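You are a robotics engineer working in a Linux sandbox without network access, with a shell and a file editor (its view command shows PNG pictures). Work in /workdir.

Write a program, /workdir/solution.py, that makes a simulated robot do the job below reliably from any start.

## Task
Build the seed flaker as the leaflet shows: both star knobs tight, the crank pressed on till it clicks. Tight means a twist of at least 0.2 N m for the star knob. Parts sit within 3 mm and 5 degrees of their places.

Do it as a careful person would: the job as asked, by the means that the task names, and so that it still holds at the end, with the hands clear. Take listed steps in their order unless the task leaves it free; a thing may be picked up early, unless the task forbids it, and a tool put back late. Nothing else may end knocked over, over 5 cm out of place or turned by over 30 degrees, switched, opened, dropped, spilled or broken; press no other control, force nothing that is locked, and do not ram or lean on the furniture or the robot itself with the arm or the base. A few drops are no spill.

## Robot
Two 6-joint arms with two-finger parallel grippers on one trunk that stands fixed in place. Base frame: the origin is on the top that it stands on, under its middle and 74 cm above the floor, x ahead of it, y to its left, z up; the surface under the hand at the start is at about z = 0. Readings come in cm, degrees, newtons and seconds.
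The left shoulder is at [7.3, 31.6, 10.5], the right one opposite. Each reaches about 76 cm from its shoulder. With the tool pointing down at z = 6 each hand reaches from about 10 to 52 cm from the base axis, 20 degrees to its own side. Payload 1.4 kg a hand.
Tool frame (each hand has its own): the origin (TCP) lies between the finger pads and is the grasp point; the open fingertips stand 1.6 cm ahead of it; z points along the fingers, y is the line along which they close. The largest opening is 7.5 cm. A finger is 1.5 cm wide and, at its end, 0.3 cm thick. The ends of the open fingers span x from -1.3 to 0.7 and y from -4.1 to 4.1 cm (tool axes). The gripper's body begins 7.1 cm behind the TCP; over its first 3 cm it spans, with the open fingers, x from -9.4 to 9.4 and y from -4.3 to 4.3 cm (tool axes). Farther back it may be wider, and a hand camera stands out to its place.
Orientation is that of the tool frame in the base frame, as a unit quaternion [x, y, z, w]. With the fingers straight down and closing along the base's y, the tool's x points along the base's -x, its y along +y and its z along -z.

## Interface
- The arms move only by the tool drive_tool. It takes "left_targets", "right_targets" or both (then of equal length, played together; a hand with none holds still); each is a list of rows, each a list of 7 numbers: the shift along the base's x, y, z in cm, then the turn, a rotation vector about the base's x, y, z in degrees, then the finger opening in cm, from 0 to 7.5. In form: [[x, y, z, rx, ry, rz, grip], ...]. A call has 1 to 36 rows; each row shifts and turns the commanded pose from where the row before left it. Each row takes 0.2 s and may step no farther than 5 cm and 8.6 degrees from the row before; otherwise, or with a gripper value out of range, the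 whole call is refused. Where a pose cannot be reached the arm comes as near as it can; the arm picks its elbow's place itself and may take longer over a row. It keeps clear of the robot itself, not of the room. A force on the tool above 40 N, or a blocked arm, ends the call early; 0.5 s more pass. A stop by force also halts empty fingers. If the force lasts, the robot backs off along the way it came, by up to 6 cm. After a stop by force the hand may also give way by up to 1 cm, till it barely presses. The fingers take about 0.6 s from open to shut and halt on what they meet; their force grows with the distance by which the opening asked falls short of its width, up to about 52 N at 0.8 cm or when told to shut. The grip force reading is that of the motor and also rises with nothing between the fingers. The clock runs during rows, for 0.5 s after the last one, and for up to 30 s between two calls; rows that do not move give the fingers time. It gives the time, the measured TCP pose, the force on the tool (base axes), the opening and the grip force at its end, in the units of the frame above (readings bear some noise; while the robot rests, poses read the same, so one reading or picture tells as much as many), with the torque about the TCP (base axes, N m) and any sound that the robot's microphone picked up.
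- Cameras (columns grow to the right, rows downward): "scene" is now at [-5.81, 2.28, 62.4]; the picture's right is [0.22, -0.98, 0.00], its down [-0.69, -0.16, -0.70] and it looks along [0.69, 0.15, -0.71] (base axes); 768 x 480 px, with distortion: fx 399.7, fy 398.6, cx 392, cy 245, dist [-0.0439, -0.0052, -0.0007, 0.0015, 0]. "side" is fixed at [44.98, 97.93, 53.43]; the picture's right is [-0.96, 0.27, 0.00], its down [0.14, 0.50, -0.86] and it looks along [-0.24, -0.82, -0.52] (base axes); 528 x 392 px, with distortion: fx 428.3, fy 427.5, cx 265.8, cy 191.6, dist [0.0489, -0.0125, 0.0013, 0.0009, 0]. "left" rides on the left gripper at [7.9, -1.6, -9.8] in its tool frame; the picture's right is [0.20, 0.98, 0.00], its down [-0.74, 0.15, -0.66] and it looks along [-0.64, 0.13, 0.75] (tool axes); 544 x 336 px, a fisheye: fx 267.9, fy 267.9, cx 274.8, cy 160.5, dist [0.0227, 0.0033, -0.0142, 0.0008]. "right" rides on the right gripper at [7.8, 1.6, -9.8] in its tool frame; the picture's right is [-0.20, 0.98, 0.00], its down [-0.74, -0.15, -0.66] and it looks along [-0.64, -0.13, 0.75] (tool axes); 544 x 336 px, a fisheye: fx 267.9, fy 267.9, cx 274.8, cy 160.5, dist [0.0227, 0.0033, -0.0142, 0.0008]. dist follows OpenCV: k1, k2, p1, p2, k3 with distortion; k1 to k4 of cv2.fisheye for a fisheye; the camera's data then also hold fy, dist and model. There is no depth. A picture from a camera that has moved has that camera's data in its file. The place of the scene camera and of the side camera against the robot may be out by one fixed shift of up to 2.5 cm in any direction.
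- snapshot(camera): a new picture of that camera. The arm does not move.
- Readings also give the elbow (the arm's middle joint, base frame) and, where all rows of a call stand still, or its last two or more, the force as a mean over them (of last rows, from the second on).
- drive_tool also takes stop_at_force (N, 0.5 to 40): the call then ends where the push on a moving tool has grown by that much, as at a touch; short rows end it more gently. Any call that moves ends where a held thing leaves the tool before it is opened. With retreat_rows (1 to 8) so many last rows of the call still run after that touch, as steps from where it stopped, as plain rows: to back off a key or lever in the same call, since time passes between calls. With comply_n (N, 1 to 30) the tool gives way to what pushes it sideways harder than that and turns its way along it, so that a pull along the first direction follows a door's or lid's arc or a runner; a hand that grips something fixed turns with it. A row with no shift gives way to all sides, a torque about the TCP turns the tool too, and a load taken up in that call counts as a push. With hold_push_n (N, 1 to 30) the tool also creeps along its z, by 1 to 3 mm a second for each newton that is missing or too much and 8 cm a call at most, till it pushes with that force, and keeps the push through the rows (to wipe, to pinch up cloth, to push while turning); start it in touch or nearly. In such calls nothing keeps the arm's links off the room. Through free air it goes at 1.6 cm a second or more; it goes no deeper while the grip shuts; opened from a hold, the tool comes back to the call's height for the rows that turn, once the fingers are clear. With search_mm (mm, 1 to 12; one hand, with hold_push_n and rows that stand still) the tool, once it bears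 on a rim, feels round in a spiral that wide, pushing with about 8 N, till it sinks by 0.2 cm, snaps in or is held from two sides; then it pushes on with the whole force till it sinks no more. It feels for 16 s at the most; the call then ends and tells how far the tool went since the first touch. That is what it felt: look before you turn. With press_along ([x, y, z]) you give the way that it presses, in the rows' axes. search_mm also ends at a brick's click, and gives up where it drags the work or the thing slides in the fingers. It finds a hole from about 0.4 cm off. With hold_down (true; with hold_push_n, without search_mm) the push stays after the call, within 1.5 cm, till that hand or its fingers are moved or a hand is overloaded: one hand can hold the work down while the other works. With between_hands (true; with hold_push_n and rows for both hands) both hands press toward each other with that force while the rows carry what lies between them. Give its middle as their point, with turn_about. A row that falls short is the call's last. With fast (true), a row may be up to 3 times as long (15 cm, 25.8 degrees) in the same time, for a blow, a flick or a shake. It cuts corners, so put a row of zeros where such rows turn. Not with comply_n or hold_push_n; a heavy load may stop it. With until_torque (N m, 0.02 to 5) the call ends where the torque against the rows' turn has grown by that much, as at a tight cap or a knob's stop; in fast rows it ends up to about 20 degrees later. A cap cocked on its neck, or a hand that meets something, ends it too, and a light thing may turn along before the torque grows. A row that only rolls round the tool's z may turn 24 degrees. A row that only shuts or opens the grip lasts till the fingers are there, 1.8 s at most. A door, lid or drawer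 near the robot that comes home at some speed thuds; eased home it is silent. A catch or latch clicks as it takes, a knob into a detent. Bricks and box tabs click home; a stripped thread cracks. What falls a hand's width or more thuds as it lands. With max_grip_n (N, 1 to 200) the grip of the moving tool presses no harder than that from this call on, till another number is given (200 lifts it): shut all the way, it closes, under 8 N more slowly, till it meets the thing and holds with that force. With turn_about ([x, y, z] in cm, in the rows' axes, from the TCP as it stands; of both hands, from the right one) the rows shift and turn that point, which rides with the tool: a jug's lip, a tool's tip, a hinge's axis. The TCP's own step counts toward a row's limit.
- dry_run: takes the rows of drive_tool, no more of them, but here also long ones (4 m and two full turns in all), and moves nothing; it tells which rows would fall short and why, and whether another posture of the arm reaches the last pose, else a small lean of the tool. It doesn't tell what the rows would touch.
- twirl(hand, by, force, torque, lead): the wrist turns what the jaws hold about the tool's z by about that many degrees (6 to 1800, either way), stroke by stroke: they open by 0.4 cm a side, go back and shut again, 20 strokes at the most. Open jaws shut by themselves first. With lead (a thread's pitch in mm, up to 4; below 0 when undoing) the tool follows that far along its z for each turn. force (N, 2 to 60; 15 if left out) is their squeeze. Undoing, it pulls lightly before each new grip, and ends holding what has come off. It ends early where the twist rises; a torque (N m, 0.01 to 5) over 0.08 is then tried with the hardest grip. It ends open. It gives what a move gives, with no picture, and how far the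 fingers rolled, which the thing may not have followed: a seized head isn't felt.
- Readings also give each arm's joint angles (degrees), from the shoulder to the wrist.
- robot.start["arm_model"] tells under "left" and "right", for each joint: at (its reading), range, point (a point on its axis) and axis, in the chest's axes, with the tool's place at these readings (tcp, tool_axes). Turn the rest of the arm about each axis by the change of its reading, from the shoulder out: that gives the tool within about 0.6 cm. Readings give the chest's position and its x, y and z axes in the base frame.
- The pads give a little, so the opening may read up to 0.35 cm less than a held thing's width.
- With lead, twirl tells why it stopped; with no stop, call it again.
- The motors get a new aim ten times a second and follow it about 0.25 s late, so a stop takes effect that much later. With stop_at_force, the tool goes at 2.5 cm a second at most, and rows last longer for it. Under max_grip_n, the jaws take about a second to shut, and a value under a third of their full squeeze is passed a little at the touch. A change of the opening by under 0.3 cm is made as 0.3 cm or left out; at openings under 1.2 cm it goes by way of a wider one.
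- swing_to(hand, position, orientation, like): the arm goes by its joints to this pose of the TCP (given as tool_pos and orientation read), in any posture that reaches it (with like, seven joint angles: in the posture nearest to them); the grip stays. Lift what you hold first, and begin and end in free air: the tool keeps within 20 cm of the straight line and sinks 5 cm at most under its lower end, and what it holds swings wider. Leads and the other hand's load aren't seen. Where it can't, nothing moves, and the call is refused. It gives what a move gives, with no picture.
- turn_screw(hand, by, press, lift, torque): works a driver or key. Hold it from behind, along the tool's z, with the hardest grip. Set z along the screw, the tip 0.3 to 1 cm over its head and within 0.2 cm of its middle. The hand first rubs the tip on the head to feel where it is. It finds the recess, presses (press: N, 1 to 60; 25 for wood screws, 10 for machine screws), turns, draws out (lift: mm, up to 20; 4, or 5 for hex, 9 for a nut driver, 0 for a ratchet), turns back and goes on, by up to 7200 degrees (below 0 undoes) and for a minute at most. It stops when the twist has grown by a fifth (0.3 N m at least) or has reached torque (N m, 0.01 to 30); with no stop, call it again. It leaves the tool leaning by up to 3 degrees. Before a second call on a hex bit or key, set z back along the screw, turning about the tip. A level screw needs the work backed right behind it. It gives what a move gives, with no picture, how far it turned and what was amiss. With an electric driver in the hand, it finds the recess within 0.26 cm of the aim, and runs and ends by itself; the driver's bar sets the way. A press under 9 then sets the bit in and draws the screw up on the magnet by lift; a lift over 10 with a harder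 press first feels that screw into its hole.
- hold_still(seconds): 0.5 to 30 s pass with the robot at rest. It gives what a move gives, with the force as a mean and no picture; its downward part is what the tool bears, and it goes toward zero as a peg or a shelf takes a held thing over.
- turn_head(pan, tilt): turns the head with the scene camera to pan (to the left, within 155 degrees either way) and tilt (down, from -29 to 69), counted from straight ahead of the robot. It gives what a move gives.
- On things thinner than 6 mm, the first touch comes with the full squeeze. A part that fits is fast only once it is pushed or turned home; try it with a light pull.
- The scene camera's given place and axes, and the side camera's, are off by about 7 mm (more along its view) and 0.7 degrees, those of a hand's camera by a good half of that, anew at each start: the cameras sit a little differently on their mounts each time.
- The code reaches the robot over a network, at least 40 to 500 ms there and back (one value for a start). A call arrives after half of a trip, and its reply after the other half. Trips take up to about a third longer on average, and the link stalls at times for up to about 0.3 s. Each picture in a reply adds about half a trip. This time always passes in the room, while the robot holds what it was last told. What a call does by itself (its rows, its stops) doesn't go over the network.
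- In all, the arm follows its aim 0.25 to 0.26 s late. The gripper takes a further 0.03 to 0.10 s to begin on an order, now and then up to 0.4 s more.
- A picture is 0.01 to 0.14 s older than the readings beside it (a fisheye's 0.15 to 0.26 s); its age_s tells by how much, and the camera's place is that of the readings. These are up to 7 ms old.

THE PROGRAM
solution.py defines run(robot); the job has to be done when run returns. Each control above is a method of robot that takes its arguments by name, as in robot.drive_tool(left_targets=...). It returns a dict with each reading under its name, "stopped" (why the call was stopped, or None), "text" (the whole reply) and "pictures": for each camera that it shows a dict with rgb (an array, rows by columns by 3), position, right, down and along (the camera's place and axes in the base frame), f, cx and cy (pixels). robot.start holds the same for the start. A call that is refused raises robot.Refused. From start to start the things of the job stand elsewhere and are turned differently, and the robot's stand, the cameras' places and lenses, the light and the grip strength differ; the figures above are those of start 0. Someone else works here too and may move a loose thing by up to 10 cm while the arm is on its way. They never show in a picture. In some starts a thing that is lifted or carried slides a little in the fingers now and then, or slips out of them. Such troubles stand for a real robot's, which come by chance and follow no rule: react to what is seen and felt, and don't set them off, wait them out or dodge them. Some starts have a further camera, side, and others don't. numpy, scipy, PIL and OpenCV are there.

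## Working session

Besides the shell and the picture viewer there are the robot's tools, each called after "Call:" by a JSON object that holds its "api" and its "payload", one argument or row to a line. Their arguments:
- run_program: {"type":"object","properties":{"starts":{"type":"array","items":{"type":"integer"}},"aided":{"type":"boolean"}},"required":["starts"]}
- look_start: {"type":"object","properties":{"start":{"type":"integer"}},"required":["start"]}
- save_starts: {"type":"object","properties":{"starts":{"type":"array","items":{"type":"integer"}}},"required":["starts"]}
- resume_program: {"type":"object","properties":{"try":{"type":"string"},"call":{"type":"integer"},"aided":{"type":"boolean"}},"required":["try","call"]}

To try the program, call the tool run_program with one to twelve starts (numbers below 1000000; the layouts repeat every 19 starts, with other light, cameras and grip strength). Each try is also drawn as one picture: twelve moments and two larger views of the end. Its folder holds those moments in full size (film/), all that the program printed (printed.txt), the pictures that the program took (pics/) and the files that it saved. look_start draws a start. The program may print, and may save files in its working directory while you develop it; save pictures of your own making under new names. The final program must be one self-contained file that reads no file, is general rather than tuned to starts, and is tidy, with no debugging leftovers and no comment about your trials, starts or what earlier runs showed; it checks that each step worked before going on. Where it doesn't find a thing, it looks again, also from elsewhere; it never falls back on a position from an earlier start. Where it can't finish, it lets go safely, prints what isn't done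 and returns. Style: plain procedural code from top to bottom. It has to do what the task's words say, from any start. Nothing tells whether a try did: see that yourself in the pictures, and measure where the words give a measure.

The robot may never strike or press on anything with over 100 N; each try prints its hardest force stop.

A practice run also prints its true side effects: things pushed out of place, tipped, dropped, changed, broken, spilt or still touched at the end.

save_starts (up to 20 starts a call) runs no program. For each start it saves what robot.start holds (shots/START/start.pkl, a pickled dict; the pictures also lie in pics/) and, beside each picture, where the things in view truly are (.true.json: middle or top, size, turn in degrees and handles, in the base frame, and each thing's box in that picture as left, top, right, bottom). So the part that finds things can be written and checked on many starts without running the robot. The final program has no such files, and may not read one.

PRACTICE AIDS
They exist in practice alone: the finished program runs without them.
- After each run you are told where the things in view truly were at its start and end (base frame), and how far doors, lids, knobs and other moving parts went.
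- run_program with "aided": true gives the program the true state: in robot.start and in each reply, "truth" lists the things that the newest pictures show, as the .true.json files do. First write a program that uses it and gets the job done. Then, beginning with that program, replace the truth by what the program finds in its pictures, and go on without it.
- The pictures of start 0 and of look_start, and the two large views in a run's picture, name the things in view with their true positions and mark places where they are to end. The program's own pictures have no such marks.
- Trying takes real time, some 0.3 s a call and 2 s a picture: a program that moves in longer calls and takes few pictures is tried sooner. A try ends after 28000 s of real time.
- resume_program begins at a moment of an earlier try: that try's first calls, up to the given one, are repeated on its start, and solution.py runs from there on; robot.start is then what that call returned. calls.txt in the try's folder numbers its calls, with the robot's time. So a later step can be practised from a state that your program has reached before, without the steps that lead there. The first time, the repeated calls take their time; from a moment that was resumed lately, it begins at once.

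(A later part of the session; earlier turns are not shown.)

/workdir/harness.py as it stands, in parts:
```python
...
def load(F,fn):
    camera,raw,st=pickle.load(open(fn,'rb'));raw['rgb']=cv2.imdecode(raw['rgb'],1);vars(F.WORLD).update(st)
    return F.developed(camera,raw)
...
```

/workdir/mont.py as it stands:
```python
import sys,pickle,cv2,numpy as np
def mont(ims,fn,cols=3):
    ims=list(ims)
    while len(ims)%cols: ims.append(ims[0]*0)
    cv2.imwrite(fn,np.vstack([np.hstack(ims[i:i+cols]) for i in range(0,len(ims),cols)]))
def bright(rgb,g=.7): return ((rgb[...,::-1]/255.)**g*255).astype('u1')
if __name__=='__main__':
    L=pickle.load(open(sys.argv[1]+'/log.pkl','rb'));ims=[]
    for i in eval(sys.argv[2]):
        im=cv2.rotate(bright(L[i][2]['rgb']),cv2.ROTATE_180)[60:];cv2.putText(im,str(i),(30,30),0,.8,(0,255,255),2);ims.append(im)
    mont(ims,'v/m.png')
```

```bash
cd /workdir && cat src/85*.py src/86*.py src/87*.py src/90*.py; cat t9.py show.py crop.py plan_test.py
```

```text
# ---------------------------------------------------------------------------- the steps of their own

def site_pose():
    """Where the foot is to stand: near the right tray, and well within the reach of the left arm."""
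    base = WORLD.arms["left"].points[0] * (1, 1, 0)
    for angle in range(-40, 20):
        site = at(*(base + 28 * heading(angle)), angle - 54)
        if not floor_under(apply(site, corners(np.linspace(-10.5, 10.5, 8), np.linspace(-9, 9, 8), [0]))).any():
            return site
    raise Trouble("there is no room between the trays")


def slides(site):
    """The ways in which the left hand can slide the foot towards the site, by way of the middle of the gap."""
    now = at(*pose("foot")[:2, 3], 0, yaw_of(pose("foot")))
    lane = corners([site[0, 3]], np.arange(-10, 60.0), [0])
    left, right = WORLD.trays
    lane = lane[(floor_under(lane) == 0) & (lane[:, 1] < left.T[1, 3]) & (lane[:, 1] > right.T[1, 3])].mean(0)
    miss, around = wrapped(yaw_of(site) - yaw_of(now)), surroundings("left", ["foot"], [])
    for short in range(0, 180, 30):
        for turn, grasp in product((miss, miss - 360 * np.sign(miss)), GRASPS["foot"]):
            turn -= np.sign(turn) * short
            stops = [at(*lane, yaw_of(now) + turn * share) for share in np.linspace(0, 1, 5)] if abs(turn) > 15 else []
            stops = [now] + stops + ([] if short else [site])
            qs = [motors_for("left", stop @ grasp.T) for stop in stops]
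            if (all(joint_margin("left", q) > 8 and clearance("left", q, around, 7.5) > 0.8 for q in qs)
                    and np.abs(np.diff(qs, axis=0)).max() < 100):
                yield grasp, stops[1:]


def slide_foot():
    """The foot is too heavy to carry: the fingers hold it by its slots, take off some weight and slide it."""
    site = site_pose()
    for _ in range(4):
        if "foot" not in WORLD.found:
            look_for("foot")
        if norm(twist_of(inv(site) @ pose("foot")) / (2.5, 2.5, 9, 9, 9, 8)) < 1:
            WORLD.seats["foot"] = at()
            return
        grasp, stops = next(slides(site), (None, None))
        if grasp is None:
            break
        pick("left", "foot", grasp)
        tools = [at(z=1.6) @ stop @ inv(relative("foot", "left")) for stop in [pose("foot")] + stops]
        for _ in range(3):
            path = [q for A, B in zip(tools, tools[1:]) for q in straight("left", A, B, 1.2)]
            must(play("left", path + path[-1:]), "sliding the foot")
            log("slid", twist_of(inv(stops[-1]) @ pose("foot")))
            miss = (stops[-1] - pose("foot"))[:3, 3] * (1, 1, 0)
            if norm(miss) < 1.2:
                break
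            tools = [tools[-1], frame(miss * min(0.8, 2 / norm(miss))) @ tools[-1]]
        for _ in range(2):
            must(play("left", [WORLD.arms["left"].q] * 2), "sliding the foot")
        let_go("left", "foot", None, 1.0)
        set_node("foot", None, at(*pose("foot")[:2, 3], 0, yaw_of(pose("foot"))), RESTING + SLIDING * 0.3)
        log(glance("left", ["foot"]))
    raise Trouble("the foot can't be brought into reach")
def swivel(hand, axis, hold, start, end, **options):
    """Turns the tool about the z of axis, from one angle to another; hold is the tool's pose at zero."""
    path = [motors_for(hand, axis @ at(yaw=angle) @ hold) for angle in np.linspace(start, end, int(abs(end - start) / 7) + 2)]
    if min(joint_margin(hand, q) for q in path) < -3:
        raise Trouble(f"the {hand} arm can't turn that far")
    return play(hand, path + path[-1:], **options)


def holds_fast(hand, pull):
    """Whether the held part stays behind when the tool is told to draw back by so much."""
    arm = WORLD.arms[hand]
    q, before = arm.q, pose(hand)[:3, 3]
    must(shift(hand, pull, 0.3), "trying a part")
    share = (pose(hand)[:3, 3] - before) @ pull / (pull @ pull)
    log("pull", share)
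    if share < 0.45:
        must(play(hand, [q, q]), "trying a part")
    return share < 0.45


def start_thread(hand, name, seat):
    """Sets the held knob on its stud and turns it under a light push until the thread has caught."""
    caught = False
    for _ in range(7):
        if not caught:
            enter(hand, name, seat)
            axis, hold = seat_pose(name, seat) @ at(z=0.25), inv(relative(name, hand))
        cocked = swivel(hand, axis, hold, 0, -STROKE, until_torque=0.35)
        if cocked:
            must(swivel(hand, axis, hold, yaw_of(inv(axis) @ pose(hand) @ inv(hold)), 10), "turning back")
        caught = holds_fast(hand, 0.8 * UP)
        if caught and not cocked:
            return
    raise Trouble(f"the {name} doesn't go on its stud")


def screw_on(hand, name, seat):
    """Runs the held knob down its stud, stroke by stroke, and tightens it to well over the twist asked for."""
    hold, height, idle = WORLD.arms[hand].grasp.T, 0.58, [0.05]
    if WORLD.arms[hand].holds:
        start_thread(hand, name, seat)
        hand_over(name, "foot")
        WORLD.arms[hand].holds, WORLD.threaded[name] = None, (hand, seat)
    else:
        WORLD.arms[hand].grip, height = 3.6, 0.3
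        move_to(hand, at(z=3.5) @ seat_pose(name, seat) @ hold)
        glance(hand, site_parts(name))
        must(go_straight(hand, at(z=height) @ seat_pose(name, seat) @ hold), f"reaching for the {name}")
    for stroke in range(36):
        set_grip(hand, 3.6)
        axis = seat_pose(name, seat)
        must(swivel(hand, axis @ at(z=height), hold, yaw_of(inv(axis) @ pose(hand) @ inv(hold)), 0), "turning back")
        if stroke < 2 or stroke % 5 == 0:
            set_node(name, "foot", seat @ at(z=height), (0.1, 0.1, 0.12, 1, 1, 0))
            if not glance(hand, site_parts(name))[name]:
                loosen(name, *slip_of(name))
                if not glance(other(hand), site_parts(name))[name] and not glance(hand, [name])[name]:
                    del WORLD.threaded[name]
                    WORLD.found.discard(name)
                    raise Trouble(f"the {name} has left its stud")
            axis = seat_pose(name, seat)
            height = max(0, (inv(axis) @ pose(name))[2, 3])
        if abs(set_grip(hand, 0) - 2.55) > 0.35:
            raise Trouble(f"the fingers didn't close well on the {name}")
        stopped = swivel(hand, axis @ at(z=height - 0.05), hold, 0, -STROKE, until_torque=0.25)
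        height, twists = max(0, height - THREAD * STROKE / 360), [0]
        idle += [] if stopped else [WORLD.reply[hand + "_wrist_torque"][2]]
        log("stroke", stroke, "%.2f" % height, WORLD.reply[hand + "_wrist_torque"], stopped)
        for angle in np.arange(yaw_of(inv(axis) @ pose(hand) @ inv(hold)), -STROKE, -4) if stopped else ():
            must(swivel(hand, axis @ at(z=height), hold, angle, angle - 4), f"tightening the {name}")
            twists.append(WORLD.reply[hand + "_wrist_torque"][2] - np.median(idle))
            log("twist", "%.0f %.2f" % (angle, twists[-1]))
            if min(twists[-2:]) > TIGHT:
                let_go(hand, name, "foot", PLACES[name].spare)
                return check_seat(hand, name, seat)
    raise Trouble(f"the {name} doesn't get tight")
def press(hand, name, seat, force):
    """Aims the soft arm so that the held part presses along its way in with that force."""
    arm = WORLD.arms[hand]
    T = outward(name, offsets(hand, name, seat, arm.q)[0] - 0.2 * np.sign(force)) @ seat_pose(name, seat)
    q = reach(hand, T @ inv(relative(name, hand)))
    _, points, axes = chain(arm, q + arm.errors[:6])
    q = q + np.cross(axes, T[:3, 3] - points) @ outward(name, -force / 100)[:3, 3] / STIFFNESS
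    must(play(hand, [(q + arm.planned) / 2, q, q, q]), f"pressing on the {name}")
    log("push", force, "%.2f" % offsets(hand, name, seat, arm.q)[0], offsets(hand, name, seat, arm.q)[1])
    return any(sound in str(WORLD.reply.get("heard")) for sound in ("snap", "click"))


def press_on(hand, name, seat):
    """Slides the held crank on to its shaft and presses ever harder until it clicks."""
    for _ in range(3):
        enter(hand, name, seat)
        clicked = any(press(hand, name, seat, force) for force in (0, 1, 2, 3, 5, 8, 11, 13, 15, 17, 19, 21, 23, 25))
        for force in (8, 2, 0, -2, 0):
            press(hand, name, seat, force)
        if clicked and offsets(hand, name, seat, WORLD.arms[hand].q)[0] < 0.7:
            break
        must(shift(hand, outward(name, 3)[:3, 3], 0.5), f"drawing off the {name}")
    else:
        raise Trouble(f"the {name} doesn't click")
    let_go(hand, name, "foot", PLACES[name].spare)
    WORLD.robot.hold_still(seconds=3)
    picture, merits = take(hand), {}
    for turn in range(0, 360, 15):
        set_node(name, "foot", seat @ turned(x=turn), (0.1, 0.1, 0.1, 7, 1, 1))
        merits[turn] = evidence(picture, name)[0]
    log({k: round(v, 1) for k, v in merits.items()})
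    WORLD.seats[name] = seat @ turned(x=max(merits, key=merits.get))
    set_node(name, "foot", WORLD.seats[name], (0.1, 0.1, 0.1, 7, 1, 1))


def slide_in(hand, name, seat):
    """Starts the drawer in, then pushes it home by its knob with shut fingers."""
    spot = PLACES[name]
    enter(hand, name, at(z=0.2) @ seat)
    goal = outward(name, spot.short) @ seat_pose(name, at(z=0.1) @ seat) @ inv(relative(name, hand))
    must(go_straight(hand, goal, 0.5), f"putting in the {name}")
    log("home", name, offsets(hand, name, seat, WORLD.arms[hand].q))
    let_go(hand, name, "foot", spot.spare)
    log(glance(hand, site_parts(name)))
    tips = at(0, -2.5, 1.3) @ turned(x=20) @ frame(turn=WORLD.arms[hand].grasp.T[:3, :3]) @ at(z=-1.55)
    set_grip(hand, 0)
    move_to(hand, outward(name, 2) @ pose(name) @ tips)
    must(go_straight(hand, outward(name, -0.8) @ seat_pose(name, seat) @ tips, 0.35), f"pushing in the {name}")
    log("pushed", twist_of(inv(seat_pose(name, seat) @ tips) @ pose(hand)))
    must(shift(hand, outward(name, 3)[:3, 3] + UP), f"leaving the {name}")
    check_seat(hand, name, seat)
# ----------------------------------------------------------------------------------------- the job

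ORDER = ("side 1", "side 2", "short roller", "long roller", "block 1", "block 2", "block 3", "block 4",
         "panel 1", "panel 2", "top", "knob 1", "knob 2", "crank", "drawer", "hopper", "lid")


def put_aside(hand):
    """Stands what the hand holds on a free spot."""
    name, hold = WORLD.arms[hand].holds, inv(relative(WORLD.arms[hand].holds, hand))
    for spots in free_spots(name):
        for spot in spots:
            if ease(hand, [spot @ hold, at(z=3) @ spot @ hold]) > 0 and clearance(
                    hand, motors_for(hand, spot @ hold), surroundings(hand, other_at=[]), 7.5) > 0.1:
                return set_down(hand, name, spot)
    raise Trouble(f"there is no spot for the {name}")


def held_for(name):
    """The hand that already holds the part and a seat that it can reach so, or None."""
    for hand in (hand for hand in HANDS if WORLD.arms[hand].holds == name):
        hold = inv(relative(name, hand))
        comfort = [ease(hand, [T @ hold for T in goal]) for goal in seat_goals(name)]
        if max(comfort) > 0:
            return hand, int(np.argmax(comfort))
        put_aside(hand)
    return None


def fit(name):
    if "foot" not in WORLD.found:
        look_for("foot")
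    if name in WORLD.threaded:
        hand, seat = WORLD.threaded[name]
    else:
        hand, i = held_for(name) or fetch(name, seat_goals(name))
        seat = PLACES[name].seats[i]
    WORLD.arms[hand].seat = seat
    {"knob": screw_on, "crank": press_on, "drawer": slide_in}.get(kind_of(name), put)(hand, name, seat)


def recover():
    """Draws the hands clear after a mishap, and finds out whether they still hold their parts."""
    WORLD.unknown = []
    for hand in HANDS:
        arm = WORLD.arms[hand]
        name, away = arm.holds, 3 * UP
        if name == "foot":
            let_go(hand, name, None, 1.0)
        elif name and not is_held(hand):
            hand_over(name, None)
            WORLD.found.discard(name)
            arm.holds, arm.lag = None, arm.empty_lag
        elif name:
            out, across = offsets(hand, name, arm.seat, arm.q)
            if np.abs(across).max() < 1 and out < PLACES[name].entry + 1:
                away = outward(name, PLACES[name].entry + 1.5 - out)[:3, 3]
        if arm.holds is None and arm.grip == 0:
            set_grip(hand, arm.width + 1.2)
        if clearance(hand, arm.q, surroundings(hand), load=load_of(hand)) < 1:
            shift(hand, away, 0.6)
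    for hand in HANDS:
        if WORLD.arms[hand].holds is None:
            park(hand)


def persist(step, *arguments, tries=6):
    """Does a step, and tries it again after a mishap."""
    for attempt in range(tries):
        try:
            if attempt:
                recover()
            return step(*arguments)
        except (Trouble, WORLD.robot.Refused) as trouble:
            log("TROUBLE", trouble)
            if attempt == tries - 1:
                raise Trouble(trouble) from None


def clear_away():
    for hand in HANDS:
        if WORLD.arms[hand].holds:
            put_aside(hand)
    for hand in HANDS:
        park(hand)


def run(robot):
    begin(robot)
    try:
        persist(survey, tries=3)
        persist(slide_foot)
        for name in ORDER:
            persist(fit, name)
    except Trouble as trouble:
        print(f"Gave up: {trouble}. Not fitted: {', '.join(name for name in ORDER if name not in WORLD.seats)}.")
    try:
        persist(clear_away, tries=3)
    except Trouble as trouble:
        print(f"The hands are not clear: {trouble}.")
import harness,flaker as F,glob,dbg
from flaker import *
ims=[]
for s in (1,6,14,17):
    fn=sorted(glob.glob('runs/034_start%d/st/*'%s))[0];p=harness.load(F,fn);ims.append(dbg.bright(p.lens['rgb']))
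    print(s,[(t.T[:2,3],t.half) for t in find_trays(p)])
cv2.imwrite('v/show.jpg',np.vstack([np.hstack(ims[:2]),np.hstack(ims[2:])]))
import sys,glob,harness,flaker as F,dbg,cv2,numpy as np
# show.py run n1 n2 ... [names]: overlays, with the state of the next saved picture when asked with +
run=glob.glob(f'runs/{sys.argv[1]}*')[0];ims=[]
names=[a for a in sys.argv[2:] if not a.isdigit()]
for n in [a for a in sys.argv[2:] if a.isdigit()]:
    p=harness.load(F,f'{run}/st/{int(n):04d}.pkl')
    raw=cv2.resize(dbg.bright(p.lens['rgb']),None,fx=1.5,fy=1.5,interpolation=cv2.INTER_CUBIC)
    if p.camera!='scene': raw=cv2.rotate(raw,cv2.ROTATE_180)
    if names and names[0]!='raw':
        F.WORLD.found|=set(names)
        for k in names: print(n,k,F.track(p,k))
    im=cv2.resize(dbg.overlay(p,None,3),(816,504),interpolation=cv2.INTER_AREA)
    ims.append(np.hstack([cv2.resize(raw,(816,504)),im]) if 'raw' not in names else cv2.resize(raw,(816,504)))
if 'raw' in names:
    ims+=[ims[0]*0]*(len(ims)%2);ims=[np.hstack(ims[i:i+2]) for i in range(0,len(ims),2)]
cv2.imwrite('v/show.jpg',np.vstack(ims))
import sys,glob,harness,flaker as F,dbg,cv2,numpy as np
# crop.py run part half_px n...: zoomed crops about a part's origin, raw above and overlay below
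run=glob.glob(f'runs/{sys.argv[1]}*')[0];part=sys.argv[2];h=int(sys.argv[3]);ims=[]
for n in sys.argv[4:]:
    p=harness.load(F,f'{run}/st/{int(n):04d}.pkl');z=4
    F.track_all(p,[k for k in F.WORLD.found if F.norm(F.middle_of(k)-F.middle_of(part))<12])
    u,v=F.to_pixels(p.lens,F.apply(F.inv(F.pose(p.eye)),F.pose(part)[:3,3]))
    raw=cv2.resize(dbg.bright(p.lens['rgb']),None,fx=z,fy=z,interpolation=cv2.INTER_CUBIC);ov=dbg.overlay(p,None,z)
    if p.camera!='scene': ov=cv2.rotate(ov,cv2.ROTATE_180)
    c=[cv2.resize(cv2.getRectSubPix(i,(2*h*z,2*h*z),(float(u*z),float(v*z))),(400,400),interpolation=cv2.INTER_AREA) for i in (raw,ov)]
    ims.append(np.vstack([cv2.rotate(i,cv2.ROTATE_180) if p.camera!='scene' else i for i in c]))
cv2.imwrite('v/show.jpg',np.hstack(ims))
import dbg,flaker as F,numpy as np,time,sys
from flaker import *
def setup(s):
    begin(dbg.Fake(s));T=dbg.truth(s);cnt={}
    WORLD.seats={'foot':at()}
    for t in T:
        n=t['name'];k={'flaker foot':'foot','flaker side':'side','guard panel':'panel','bearing block':'block','flaker top':'top','seed hopper':'hopper','hopper lid':'lid','flake drawer':'drawer','star knob':'knob'}.get(n,n)
        x,y,_=t['centre'];z=t['foot_top_z'][0];yaw=t['yaw']
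        if 'roller' in k: P=at(x,y+(1.4 if 'long' in k else 0),2,-90)
        elif k=='drawer': P=at(x,y,.4,yaw)@at(y=-3.7)
        else: P=at(x,y,z,yaw)
        if k in('side','panel','block','knob'): cnt[k]=cnt.get(k,0)+1;k+=' %d'%cnt[k]
        set_node(k,None,P);WORLD.found.add(k)
    set_node('knob 2',None,at(y=-6.5)@pose('knob 1'));set_node('crank',None,at(0,13.5)@pose('drawer')@at(z=1.08)@at(-.4,0));WORLD.found|={'knob 2','crank'}
ORDER=["side 1","side 2","short roller","long roller","block 1","block 2","block 3","block 4","panel 1","panel 2","top","knob 1","knob 2","crank","drawer","hopper","lid"]
if __name__=='__main__':
  for s in eval(sys.argv[1]):
    setup(s);WORLD.trays=find_trays(developed('scene',WORLD.robot.start['pictures']['scene']));f0=twist_of(pose('foot'))[[0,1,5]].round()
    if len(WORLD.trays)<2: print(s,'trays',len(WORLD.trays));continue
    site=site_pose();sl=next(slides(site),None);set_node('foot',None,site);out=[]
    for n in ORDER:
        if n not in WORLD.found: out.append(n+' missing');WORLD.seats[n]=PLACES[n].seats[0];set_node(n,'foot',WORLD.seats[n]);continue
        G=seat_goals(n);o=next(carries(n,pose(n),G),None);rel=''
        if o is None:
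            rel='*';o=next((o for y in range(0,360,45) for o in carries(n,at(15,5,pose(n)[2,3]-.4,y),G)),None)
        i=0
        if o:
            h,g,i=o;qs=[motors_for(h,T@g.T) for T in G[i]]
            out.append('%s%s:%s%.0f'%(n[:2],rel,h[0],min(joint_margin(h,q) for q in qs)))
        else: out.append(n+' NO')
        WORLD.seats[n]=PLACES[n].seats[i];set_node(n,'foot',WORLD.seats[n])
    print(s,f0,twist_of(site)[[0,1,5]].round(),sl and len(sl[1]),'|'.join(out),flush=True)
```

```bash
cd /workdir && python3 t9.py; cat dbg.py; ls runs | tail -8; cat runs/034_start1/printed.txt | tail; python3 -c "
import json;print(json.dumps(json.load(open('shots/1/pics/000_scene.true.json')))[:1500])"; ls shots/1 shots/1/pics
```

```text
1 [(array([32.38, 48.75]), array([10.82, 10.45])), (array([38.75, -7.  ]), array([14.95, 16.45]))]
6 [(array([32.25, -8.12]), array([15.45, 16.82]))]
14 [(array([38.25, -8.38]), array([15.7 , 17.07]))]
17 [(array([35.88, -1.62]), array([15.57, 16.82]))]
import cv2,numpy as np,json,glob,pickle
from mont import mont,bright
import flaker as F
np.set_printoptions(precision=2,suppress=True,linewidth=170)
def overlay(pic,names=None,z=1,fingers=False):
    im=cv2.resize(bright(pic.lens['rgb']),None,fx=z,fy=z,interpolation=cv2.INTER_CUBIC);C=F.pose(pic.eye)
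    for n in (names or F.WORLD.found):
        e=F.edges_in_sight(pic.lens,C,F.shape_of(n),F.pose(n),F.screens(pic,n))
        if len(e)==0: continue
        uv,nn,w,_=F.projected(pic.lens,F.inv(C)@F.pose(n),e);off,cl=F.edge_offsets(pic,uv,nn,1.)
        for p,o,k in zip(uv,off,cl): cv2.circle(im,tuple(((p+.5)*z*8-4).astype(int)),2*z+2,(0,255,0) if k>.3 and abs(o)<1 else (255,0,255),-1,cv2.LINE_AA,3)
    return cv2.rotate(im,cv2.ROTATE_180) if pic.camera!='scene' else im
def truth(s):
    T={}
    for f in glob.glob(f'/workdir/shots/{s}/pics/*.true.json'):
        for t in json.load(open(f))['things']: T[(t['name'],tuple(t['centre']))]=t
    return list(T.values())
class Fake:
    def __init__(s,n): s.start=pickle.load(open(f'/workdir/shots/{n}/start.pkl','rb'))
030_start0
031_start0
032_start0
033_start0
034_start1
034_start14
034_start17
034_start6
Gave up: no hand can bring the long roller to its place. Not fitted: long roller, block 1, block 2, block 3, block 4, panel 1, panel 2, top, knob 1, knob 2, crank, drawer, hopper, lid.
157 calls, wall 516 cpu 122
{"time_s": 0.0, "things": [{"name": "flaker foot", "centre": [39.5, 26.9, 1.3], "size": [15.0, 13.0, 2.6], "yaw": -74.0, "tilt": 0, "foot_top_z": [0.0, 2.6], "box": [350, 136, 431, 197]}, {"name": "flaker side", "centre": [43.0, 51.4, 7.0], "size": [1.4, 9.6, 13.2], "yaw": -86.0, "tilt": 0, "foot_top_z": [0.4, 13.6], "box": [276, 69, 313, 140]}, {"name": "guard panel", "centre": [39.8, 60.9, 3.4], "size": [7.4, 0.4, 6.0], "yaw": -86.0, "tilt": 0, "foot_top_z": [0.4, 6.4], "box": [238, 98, 275, 127]}, {"name": "bearing block", "centre": [31.6, 49.1, 1.9], "size": [2.1, 1.6, 3.0], "yaw": -86.0, "tilt": 0, "foot_top_z": [0.4, 3.4], "box": [273, 148, 288, 165]}, {"name": "bearing block", "centre": [25.7, 48.7, 1.9], "size":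 [2.1, 1.6, 3.0], "yaw": -86.0, "tilt": 0, "foot_top_z": [0.4, 3.4], "box": [259, 168, 273, 184]}, {"name": "flaker side", "centre": [43.4, 44.1, 7.0], "size": [1.4, 9.6, 13.2], "yaw": 94.0, "tilt": 8, "foot_top_z": [0.4, 13.7], "box": [311, 77, 339, 147]}, {"name": "guard panel", "centre": [45.3, 61.3, 3.4], "size": [7.4, 0.4, 6.0], "yaw": -86.0, "tilt": 0, "foot_top_z": [0.4, 6.4], "box": [252, 83, 281, 108]}, {"name": "bearing block", "centre": [32.0, 43.3, 1.9], "size": [2.1, 1.6, 3.0], "yaw": -86.0, "tilt": 0, "foot_top_z": [0.4, 3.4], "box": [299, 155, 312, 172]}, {"name": "bearing block", "centre": [26.0, 42.9, 1.9], "size": [2.1, 1.6, 3.0], "yaw": -86.0, "tilt": 0, "foot_top_z": [0.4, 3.4], "box": [284, 176, 299, 192]}, {"name": "long roller", "centre":
shots/1:
pics
start.pkl

shots/1/pics:
000_left.json
000_left.png
000_left.true.json
000_right.json
000_right.png
000_right.true.json
000_scene.json
000_scene.png
000_scene.true.json
000_side.json
000_side.png
000_side.true.json
```

View /workdir/v/show.jpg

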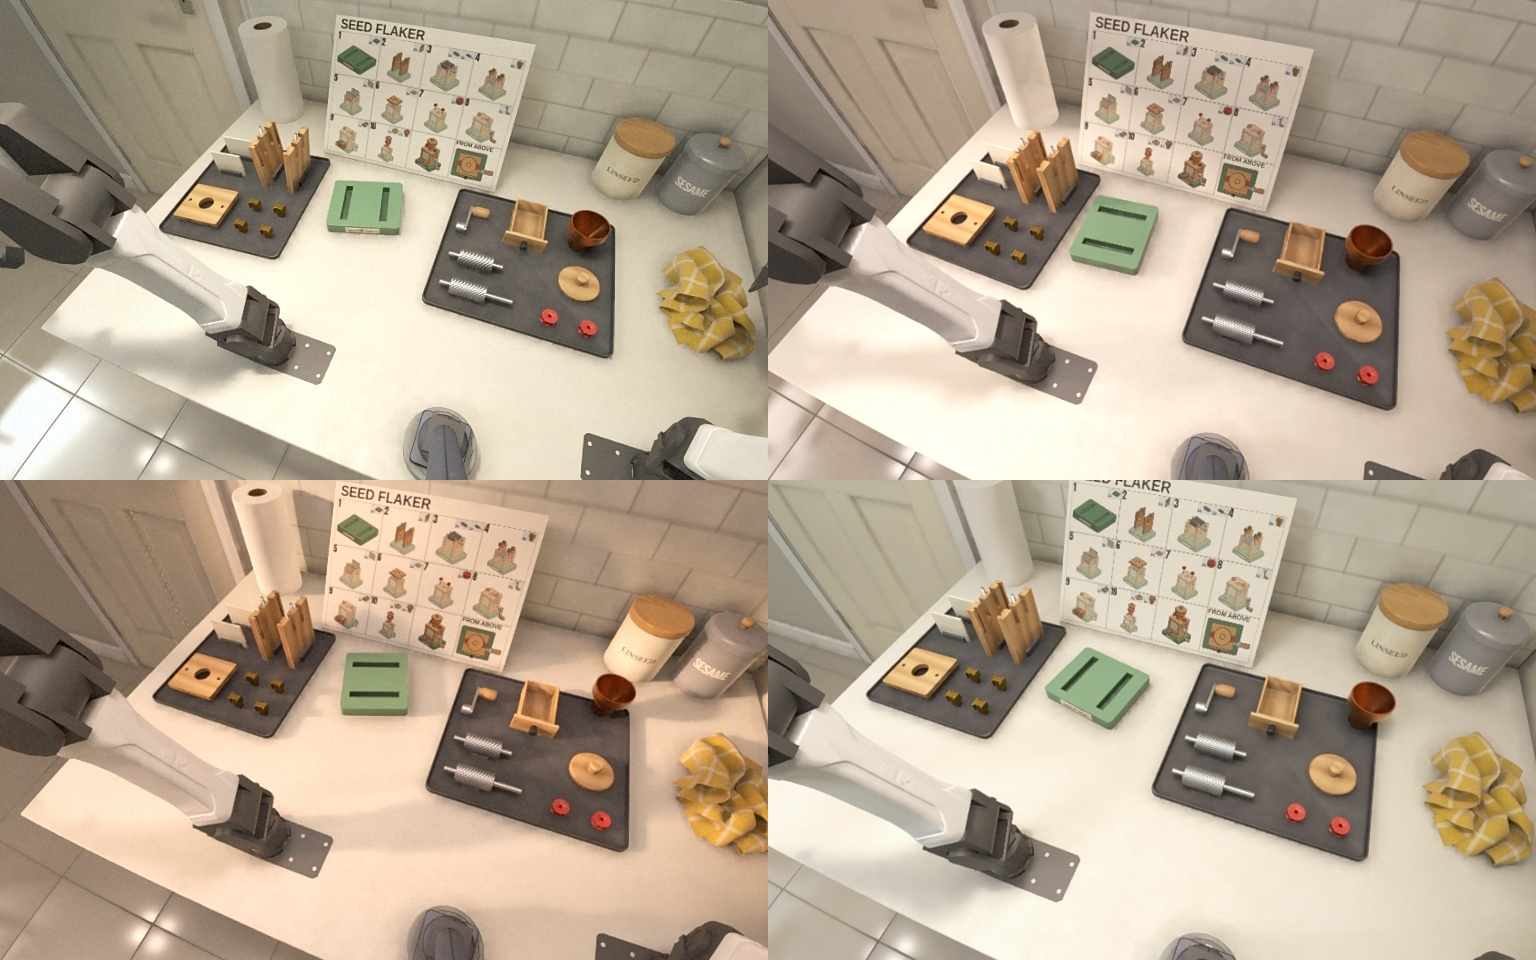

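```bash
cd /workdir && ls runs/034_start1; W=220 ./lg 034_start1/ 0 125 2>/dev/null | head -5; awk '$1<=100' runs/034_start1/log.txt | sed "s/drive_tool {'\(.\)[a-z]*_targets': /\1/;s/np.True_/Y/g;s/np.False_/N/g" | grep -v "^[0-9]* {" | awk '/^[0-9]+     /{printf " |%s", substr($0,index($0,$2));next}{printf "\n%s",$0}END{print ""}' | sed 's/  */ /g' | cut -c1-200 | grep -v ' [lr][0-9]*} .*) $'
```

```text
calls.txt
ck_clear_away.pkl
ck_short_roller.pkl
ck_side_1.pkl
ck_side_2.pkl
ck_slide_foot.pkl
ck_survey.pkl
ck_t140.pkl
ck_t143.pkl
ck_t146.pkl
ck_t149.pkl
ck_t152.pkl
film
film.png
log.txt
pics
printed.txt
rec.pkl
solution.py
st


3 turn_head {'pan': 20, 'tilt': 54} t=9 
4 pic scene |foot q0.86 c0.97 s1 a34 |knob 1 q0.83 c0.96 s0 a11 |knob 2 q0.81 c0.96 s0 a12 |hopper q0.74 c0.91 s1 a21 |top q0.79 c0.85 s0 a24 |drawer q0.82 c0.97 s0 a18 |lid q0.77 c0.97 s0 a18 
6 pic left |foot q0.88 c0.86 s7 a46 |top q0.92 c0.25 s3 a17 
8 pic left |top q0.95 c0.84 s18 a37 |foot q0.87 c0.86 s10 a35 |drawer q0.60 c0.89 s0 a19 |drawer wide q0.63 c0.93 s1 a19 
10 pic left |foot q0.91 c0.90 s1 a36 |top q0.88 c0.76 s2 a36 |drawer q0.53 c0.96 s0 a12 BAD |drawer wide q0.68 c0.98 s2 a12 
12 pic left |top q0.95 c0.74 s9 a37 |foot q0.87 c0.94 s0 a8 
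15 pic right |drawer q0.74 c0.90 s9 a28 |foot q0.82 c0.78 s3 a17 |hopper q0.80 c0.82 s17 a24 |lid q0.71 c0.97 s9 a18 |lid wide q0.73 c0.97 s1 a19 |top q0.48 c0.61 s4 a14 BAD |top wide q0.63 c0.52 s3 a
17 pic right |drawer q0.74 c0.70 s6 a17 |hopper q0.60 c0.83 s6 a25 |hopper wide q0.73 c0.74 s6 a26 |foot q0.81 c0.80 s16 a19 |lid q0.71 c0.80 s7 a21 |lid wide q0.76 c0.79 s1 a21 |top q0.74 c0.30 s0 a6
19 pic right |drawer q0.83 c0.87 s3 a31 |hopper q0.85 c0.30 s2 a6 |foot q0.74 c0.59 s1 a11 |lid q0.53 c0.97 s4 a23 BAD |lid wide q0.69 c0.96 s1 a24 |knob 2 q0.83 c0.96 s2 a19 |knob 1 q0.83 c0.96 s0 a1
19 search side 1 5.214688628626069
19 search side 2 False |block 1 q0.82 c0.94 s1 a19 |block 1 q0.72 c0.64 s6 a17 |block 1 wide q0.82 c0.71 s0 a18 |block 1 q0.67 c0.86 s5 a20 |block 1 wide q0.73 c0.90 s0 a20 |block 1 q0.65 c0.88 s1 a14
19 search block 1 4.722165895086086 |block 2 q0.79 c0.86 s0 a20 |block 2 q0.67 c0.39 s1 a12 |block 2 wide q0.71 c0.39 s0 a14 |block 2 q0.58 c0.66 s6 a20 |block 2 wide q0.71 c0.76 s1 a21 |block 2 q0.71
19 search block 2 2.8721421341593842 |block 3 q0.76 c0.79 s0 a19 |block 3 q0.46 c0.67 s2 a17 BAD |block 3 wide q0.65 c0.67 s1 a17 |block 3 q0.67 c0.72 s9 a13 |block 3 wide q0.72 c0.77 s0 a13 |block 3 
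19 search block 3 2.709437520910758 |block 4 q0.71 c0.68 s0 a17 |block 4 wide q0.70 c0.68 s0 a17 |block 4 q0.63 c0.61 s2 a16 |block 4 wide q0.70 c0.84 s0 a17 |block 4 q0.64 c0.92 s0 a3 |block 4 q0.74 
19 search block 4 2.359850220546826 |long roller q0.73 c0.93 s1 a25 |long roller q0.59 c0.96 s0 a15 |long roller wide q0.71 c0.96 s0 a15 |long roller q0.62 c0.98 s0 a19 |long roller wide q0.70 c0.97 s
19 search long roller 3.9953717633862995 |short roller q0.70 c0.97 s0 a28 |short roller wide q0.70 c0.97 s0 a28 |short roller q0.50 c0.96 s0 a6 BAD |short roller q0.72 c0.97 s1 a11 |short roller q0.71
19 search short roller 5.976578420293886 |crank q0.89 c0.96 s0 a19 |crank q0.71 c0.46 s0 a9 |crank wide q0.77 c0.46 s0 a9 |crank q0.77 c0.74 s1 a14 |crank q0.79 c0.86 s0 a11 |crank q0.83 c0.91 s1 a17 
19 search crank 5.976222274369967
19 search panel 1 False
19 search panel 2 False
19 label -23.983026204207018 {'foot': 7, 'knob 1': 2, 'knob 2': 2, 'hopper': 3, 'side 1': 0, 'side 2': 0, 'top': 6, 'drawer': 5, 'lid': 3, 'block 1': 0, 'block 2': 0, 'block 3': 0, 'block 4': 0, 'long
19 CHECK survey
19 TIME wall 110 robot 46 cpu 64
22 pic left |foot q0.88 c0.70 s1 a39 
22 over foot [-0.06 0.01 -0.47 -0.72 -0.69 -0.15]
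24 pic left |foot q0.86 c0.72 s0 a40 
24 over foot [ 0.02 -0.07 -0.05 0.16 -0.06 0.2 ]
26 at foot [-0.08 0.06 -0.12 0.15 -0.08 0.4 ] 6.49
27 slid [ 0.18 3.23 0.26 5.26 -0.06 3.23]
28 slid [ 0.25 1.33 0.29 5.73 -0.12 2.98]
29 slid [ 0.19 0.11 0.3 5.63 -0.12 2.64]
34 pic left |foot q0.89 c0.75 s8 a42 
34 CHECK slide_foot
34 TIME wall 145 robot 80 cpu 65
36 pic left |side 1 q0.82 c0.97 s3 a48 
36 over side 1 [-0.06 0.01 -0.01 0.08 0.34 0.1 ]
38 at side 1 [ 0.09 0.17 0.06 0.06 0.43 -0.11] 1.36
41 pic left |side 1 q0.73 c0.98 s4 a44 |foot q0.93 c0.77 s2 a18 
43 pic right |foot q0.77 c0.74 s10 a37 |side 1 q0.87 c0.95 s8 a44 
46 pic left |foot q0.90 c0.81 s1 a18 |side 1 q0.72 c0.98 s1 a44 |side 1 wide q0.72 c0.98 s0 a44 
47 pic right |foot q0.83 c0.80 s4 a30 |side 1 q0.81 c0.97 s3 a38 
47 line side 1 0.16 [-0.5 -2. 0. ] [2.01 1.72 0.81] [1. 1. 1. 1. 1. 1.]
48 line side 1 0.21 [ 0.54 -0.1 0. ] [0.54 0.16 0.41] [ True True True True True True]
49 line side 1 0.06 [ 0.15 -0.39 0. ] [0.4 0.08 0.35] [ True False False False True True]
50 entered side 1 0.50 [-0.44 -0.74 0. ] [0.3 0.44 0.33 1.76 1.66 1.75]
51 home side 1 0.13 [ 0.05 -0.56 0. ]
54 pic left |foot q0.90 c0.74 s2 a19 |side 1 q0.75 c0.98 s0 a50 
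55 pic right |foot q0.86 c0.76 s1 a31 |side 1 q0.85 c0.98 s2 a41 
55 seated side 1 [Y, Y] [-0.01 -0.02 0.04 -0.01 -0.11 -0.11] [-0.01 -0.02 0.04 -0.01 -0.11 -0.11]
55 CHECK side 1
55 TIME wall 202 robot 131 cpu 71
57 pic left |top q0.25 c0.29 s1 a19 BAD |top wide q0.30 c0.18 s2 a17 BAD |block 4 q0.29 c0.29 s0 a16 BAD |block 4 wide q0.81 c0.79 s4 a17 |block 1 q0.29 c0.36 s6 a19 BAD |block 1 wide q0.79 c0.86 s2 a
57 look for side 2 [38.91 42.07] False False
59 pic left |top q0.19 c0.40 s6 a41 BAD |top wide q0.30 c0.43 s8 a40 BAD |foot q0.73 c0.88 s1 a22 |side 1 q0.77 c0.87 s1 a24 |long roller q0.73 c0.96 s1 a8 |drawer q0.70 c0.96 s1 a14 |drawer wide q0.7
59 look for side 2 [38.91 42.07] False False
61 pic left |top q0.25 c0.51 s7 a29 BAD |top wide q0.35 c0.43 s1 a27 BAD |foot q0.79 c0.93 s1 a10 |block 2 q0.23 c0.02 s1 a13 BAD |block 2 wide q0.34 c0.02 s2 a12 BAD |block 3 q0.08 c0.02 s0 a14 BAD |
61 look for side 2 [38.91 42.07] False False
63 pic right |foot q0.83 c0.74 s10 a22 |long roller q0.63 c0.96 s10 a24 |long roller wide q0.68 c0.89 s1 a22 |drawer q0.79 c0.98 s2 a22 |side 1 q0.83 c0.87 s7 a28 |short roller q0.67 c0.95 s6 a20 |sho
63 look for side 2 [ 34.31 -10.01] False False
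65 pic right |drawer q0.79 c0.87 s5 a28 |foot q0.91 c0.77 s0 a4 |long roller q0.45 c0.98 s7 a26 BAD |long roller wide q0.75 c0.97 s1 a26 |hopper q0.71 c0.39 s1 a16 |hopper wide q0.74 c0.42 s1 a15 |sho
65 look for side 2 [ 34.31 -10.01] False False
67 pic right |long roller q0.65 c0.96 s1 a29 |long roller wide q0.68 c0.96 s0 a29 |drawer q0.80 c0.94 s4 a28 |short roller q0.79 c0.96 s1 a11 |hopper q0.76 c0.93 s2 a25 |lid q0.63 c0.98 s3 a21 |lid wi
67 look for side 2 [ 34.31 -10.01] False False
69 pic left |top q0.27 c0.56 s3 a26 BAD |top wide q0.37 c0.42 s2 a26 BAD |foot q0.79 c0.86 s0 a10 |block 2 q0.29 c0.02 s1 a13 BAD |block 2 wide q0.27 c0.02 s3 a12 BAD |block 3 q0.19 c0.02 s0 a14 BAD |
69 look for side 2 [34.31 45.87] False False
71 pic left |foot q0.64 c0.73 s4 a3 |side 1 q0.93 c0.89 s3 a32 |top q0.16 c0.30 s0 a4 BAD |block 4 q0.74 c0.69 s4 a18 |block 1 q0.73 c0.80 s0 a18 |block 2 q0.29 c0.10 s1 a15 BAD |block 2 wide q0.45 c0
71 look for side 2 [34.31 45.87] 0.6391111529632795 [44.82 39.05 0.02 -0.13 0.01 89.2 ]
73 pic left |side 2 q0.60 c0.96 s3 a47 |side 2 wide q0.62 c0.95 s0 a46 
73 over side 2 [ 0.18 0.02 -0.03 -0.05 0.25 0.4 ]
75 at side 2 [ 0.06 -0. 0.13 0.29 0.13 -0.08] 1.33
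78 pic left |side 2 q0.79 c0.98 s4 a53 |foot q0.85 c0.89 s1 a15 |side 1 q0.88 c0.91 s2 a77 
81 pic right |foot q0.70 c0.79 s3 a24 |foot wide q0.72 c0.83 s1 a24 |side 2 q0.82 c0.98 s4 a36 |side 1 q0.79 c0.87 s2 a13 
84 pic left |foot q0.86 c0.93 s1 a16 |side 2 q0.75 c0.98 s0 a52 |side 1 q0.86 c0.92 s1 a79 
85 pic right |foot q0.67 c0.70 s4 a21 |foot wide q0.69 c0.69 s2 a15 |side 2 q0.67 c0.98 s1 a24 |side 2 wide q0.84 c0.98 s0 a22 
85 line side 2 0.34 [-0.87 -1.95 0. ] [1.97 1.22 0.82] [1. 1. 1. 1. 1. 1.]
86 line side 2 0.21 [-0.28 -0.25 0. ] [0.35 0.34 0.11] [ True True True True True True]
87 entered side 2 0.82 [-0.27 -1. 0. ] [0.84 1.37 0.5 5.81 4.33 4.04]
89 pic left |foot q0.88 c0.87 s2 a17 |side 2 q0.76 c0.98 s1 a52 |side 1 q0.86 c0.88 s3 a79 
90 pic right |foot q0.69 c0.70 s0 a21 |foot wide q0.65 c0.82 s0 a16 |side 2 q0.75 c0.92 s3 a25 
90 home side 2 0.14 [ 0.1 -1.38 0. ]
93 pic left |foot q0.90 c0.77 s1 a15 |side 2 q0.79 c0.97 s1 a52 |side 1 q0.84 c0.90 s1 a77 
94 pic right |foot q0.68 c0.68 s1 a21 |foot wide q0.64 c0.81 s0 a17 |side 2 q0.87 c0.95 s4 a33 
94 seated side 2 [Y, Y] [ 0.01 0.01 0.05 -0. 0.07 -0.05] [ 0.01 0.01 0.05 -0. 0.07 -0.05]
94 CHECK side 2
94 TIME wall 311 robot 221 cpu 91
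97 pic left |short roller q0.86 c0.55 s12 a40 
97 over short roller [-0.01 -0.1 0.16 0.01 0.59 -0.11]
99 at short roller [-0.05 -0. -0.1 0.11 0.12 0.13] 3.06
```

```bash
cd /workdir && awk '$1>=34 && $1<=44' runs/034_start1/log.txt | cut -c1-250; sed -n 34,46p runs/034_start1/calls.txt | cut -c1-200; ls runs/034_start1/film; python3 show.py 034_start1 36 41 43 57 raw 2>&1 | tail -2
```

```text
34 pic left
34     foot  q0.89 c0.75 s8 a42 
34 {'foot': np.True_}
34 CHECK slide_foot
34 TIME wall 145 robot 80 cpu 65
35 drive_tool {'left_targets': 22} t=133 ([42.57, 51.81, 16.58], [-0.7, 0.2, 1.0], 5.1)  
36 pic left
36     side 1  q0.82 c0.97 s3 a48 
36 over side 1 [-0.06  0.01 -0.01  0.08  0.34  0.1 ]
37 drive_tool {'left_targets': 11} t=137 ([42.47, 52.06, 11.05], [3.7, 1.5, 1.0], 3.6)  
38 drive_tool {'left_targets': 1} t=138 ([42.45, 52.04, 11.07], [3.6, 0.1, 1.0], 1.36)  
38 at side 1 [ 0.09  0.17  0.06  0.06  0.43 -0.11] 1.36
39 drive_tool {'left_targets': 5} t=140 ([42.28, 51.98, 13.9], [-4.0, -3.1, -4.0], 1.36)  
40 drive_tool {'left_targets': 22} t=145 ([29.11, 25.97, 14.68], [0.0, -1.4, -0.1], 1.36)  
41 pic left
41     side 1  q0.73 c0.98 s4 a44 
41     foot  q0.93 c0.77 s2 a18 
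42 drive_tool {'right_targets': 12} t=150 ([31.46, 7.83, 11.33], [0.8, -0.5, 1.7], 7.51)  
43 pic right
43     foot  q0.77 c0.74 s10 a37 
43     side 1  q0.87 c0.95 s8 a44 
43 {'foot': np.True_, 'side 1': np.True_}
44 drive_tool {'right_targets': 25} t=159 ([20.97, 10.25, 18.04], [-1.0, -2.6, -2.0], 7.51)  
34 127.0 s snapshot
35 132.8 s drive_tool
36 133.2 s snapshot
37 136.6 s drive_tool
38 137.8 s drive_tool
39 139.7 s drive_tool
40 145.0 s drive_tool
41 145.4 s snapshot
42 150.1 s drive_tool
43 150.5 s snapshot
44 159.3 s drive_tool
45 162.0 s drive_tool
46 162.4 s snapshot
00_0s.png
01_27s.png
02_53s.png
03_105s.png
04_125s.png
05_159s.png
06_208s.png
07_246s.png
08_292s.png
09_351s.png
10_412s.png
11_485s.png
                              ~~~~^^^^^^^^^
FileNotFoundError: [Errno 2] No such file or directory: 'runs/034_start17/st/0036.pkl'
```

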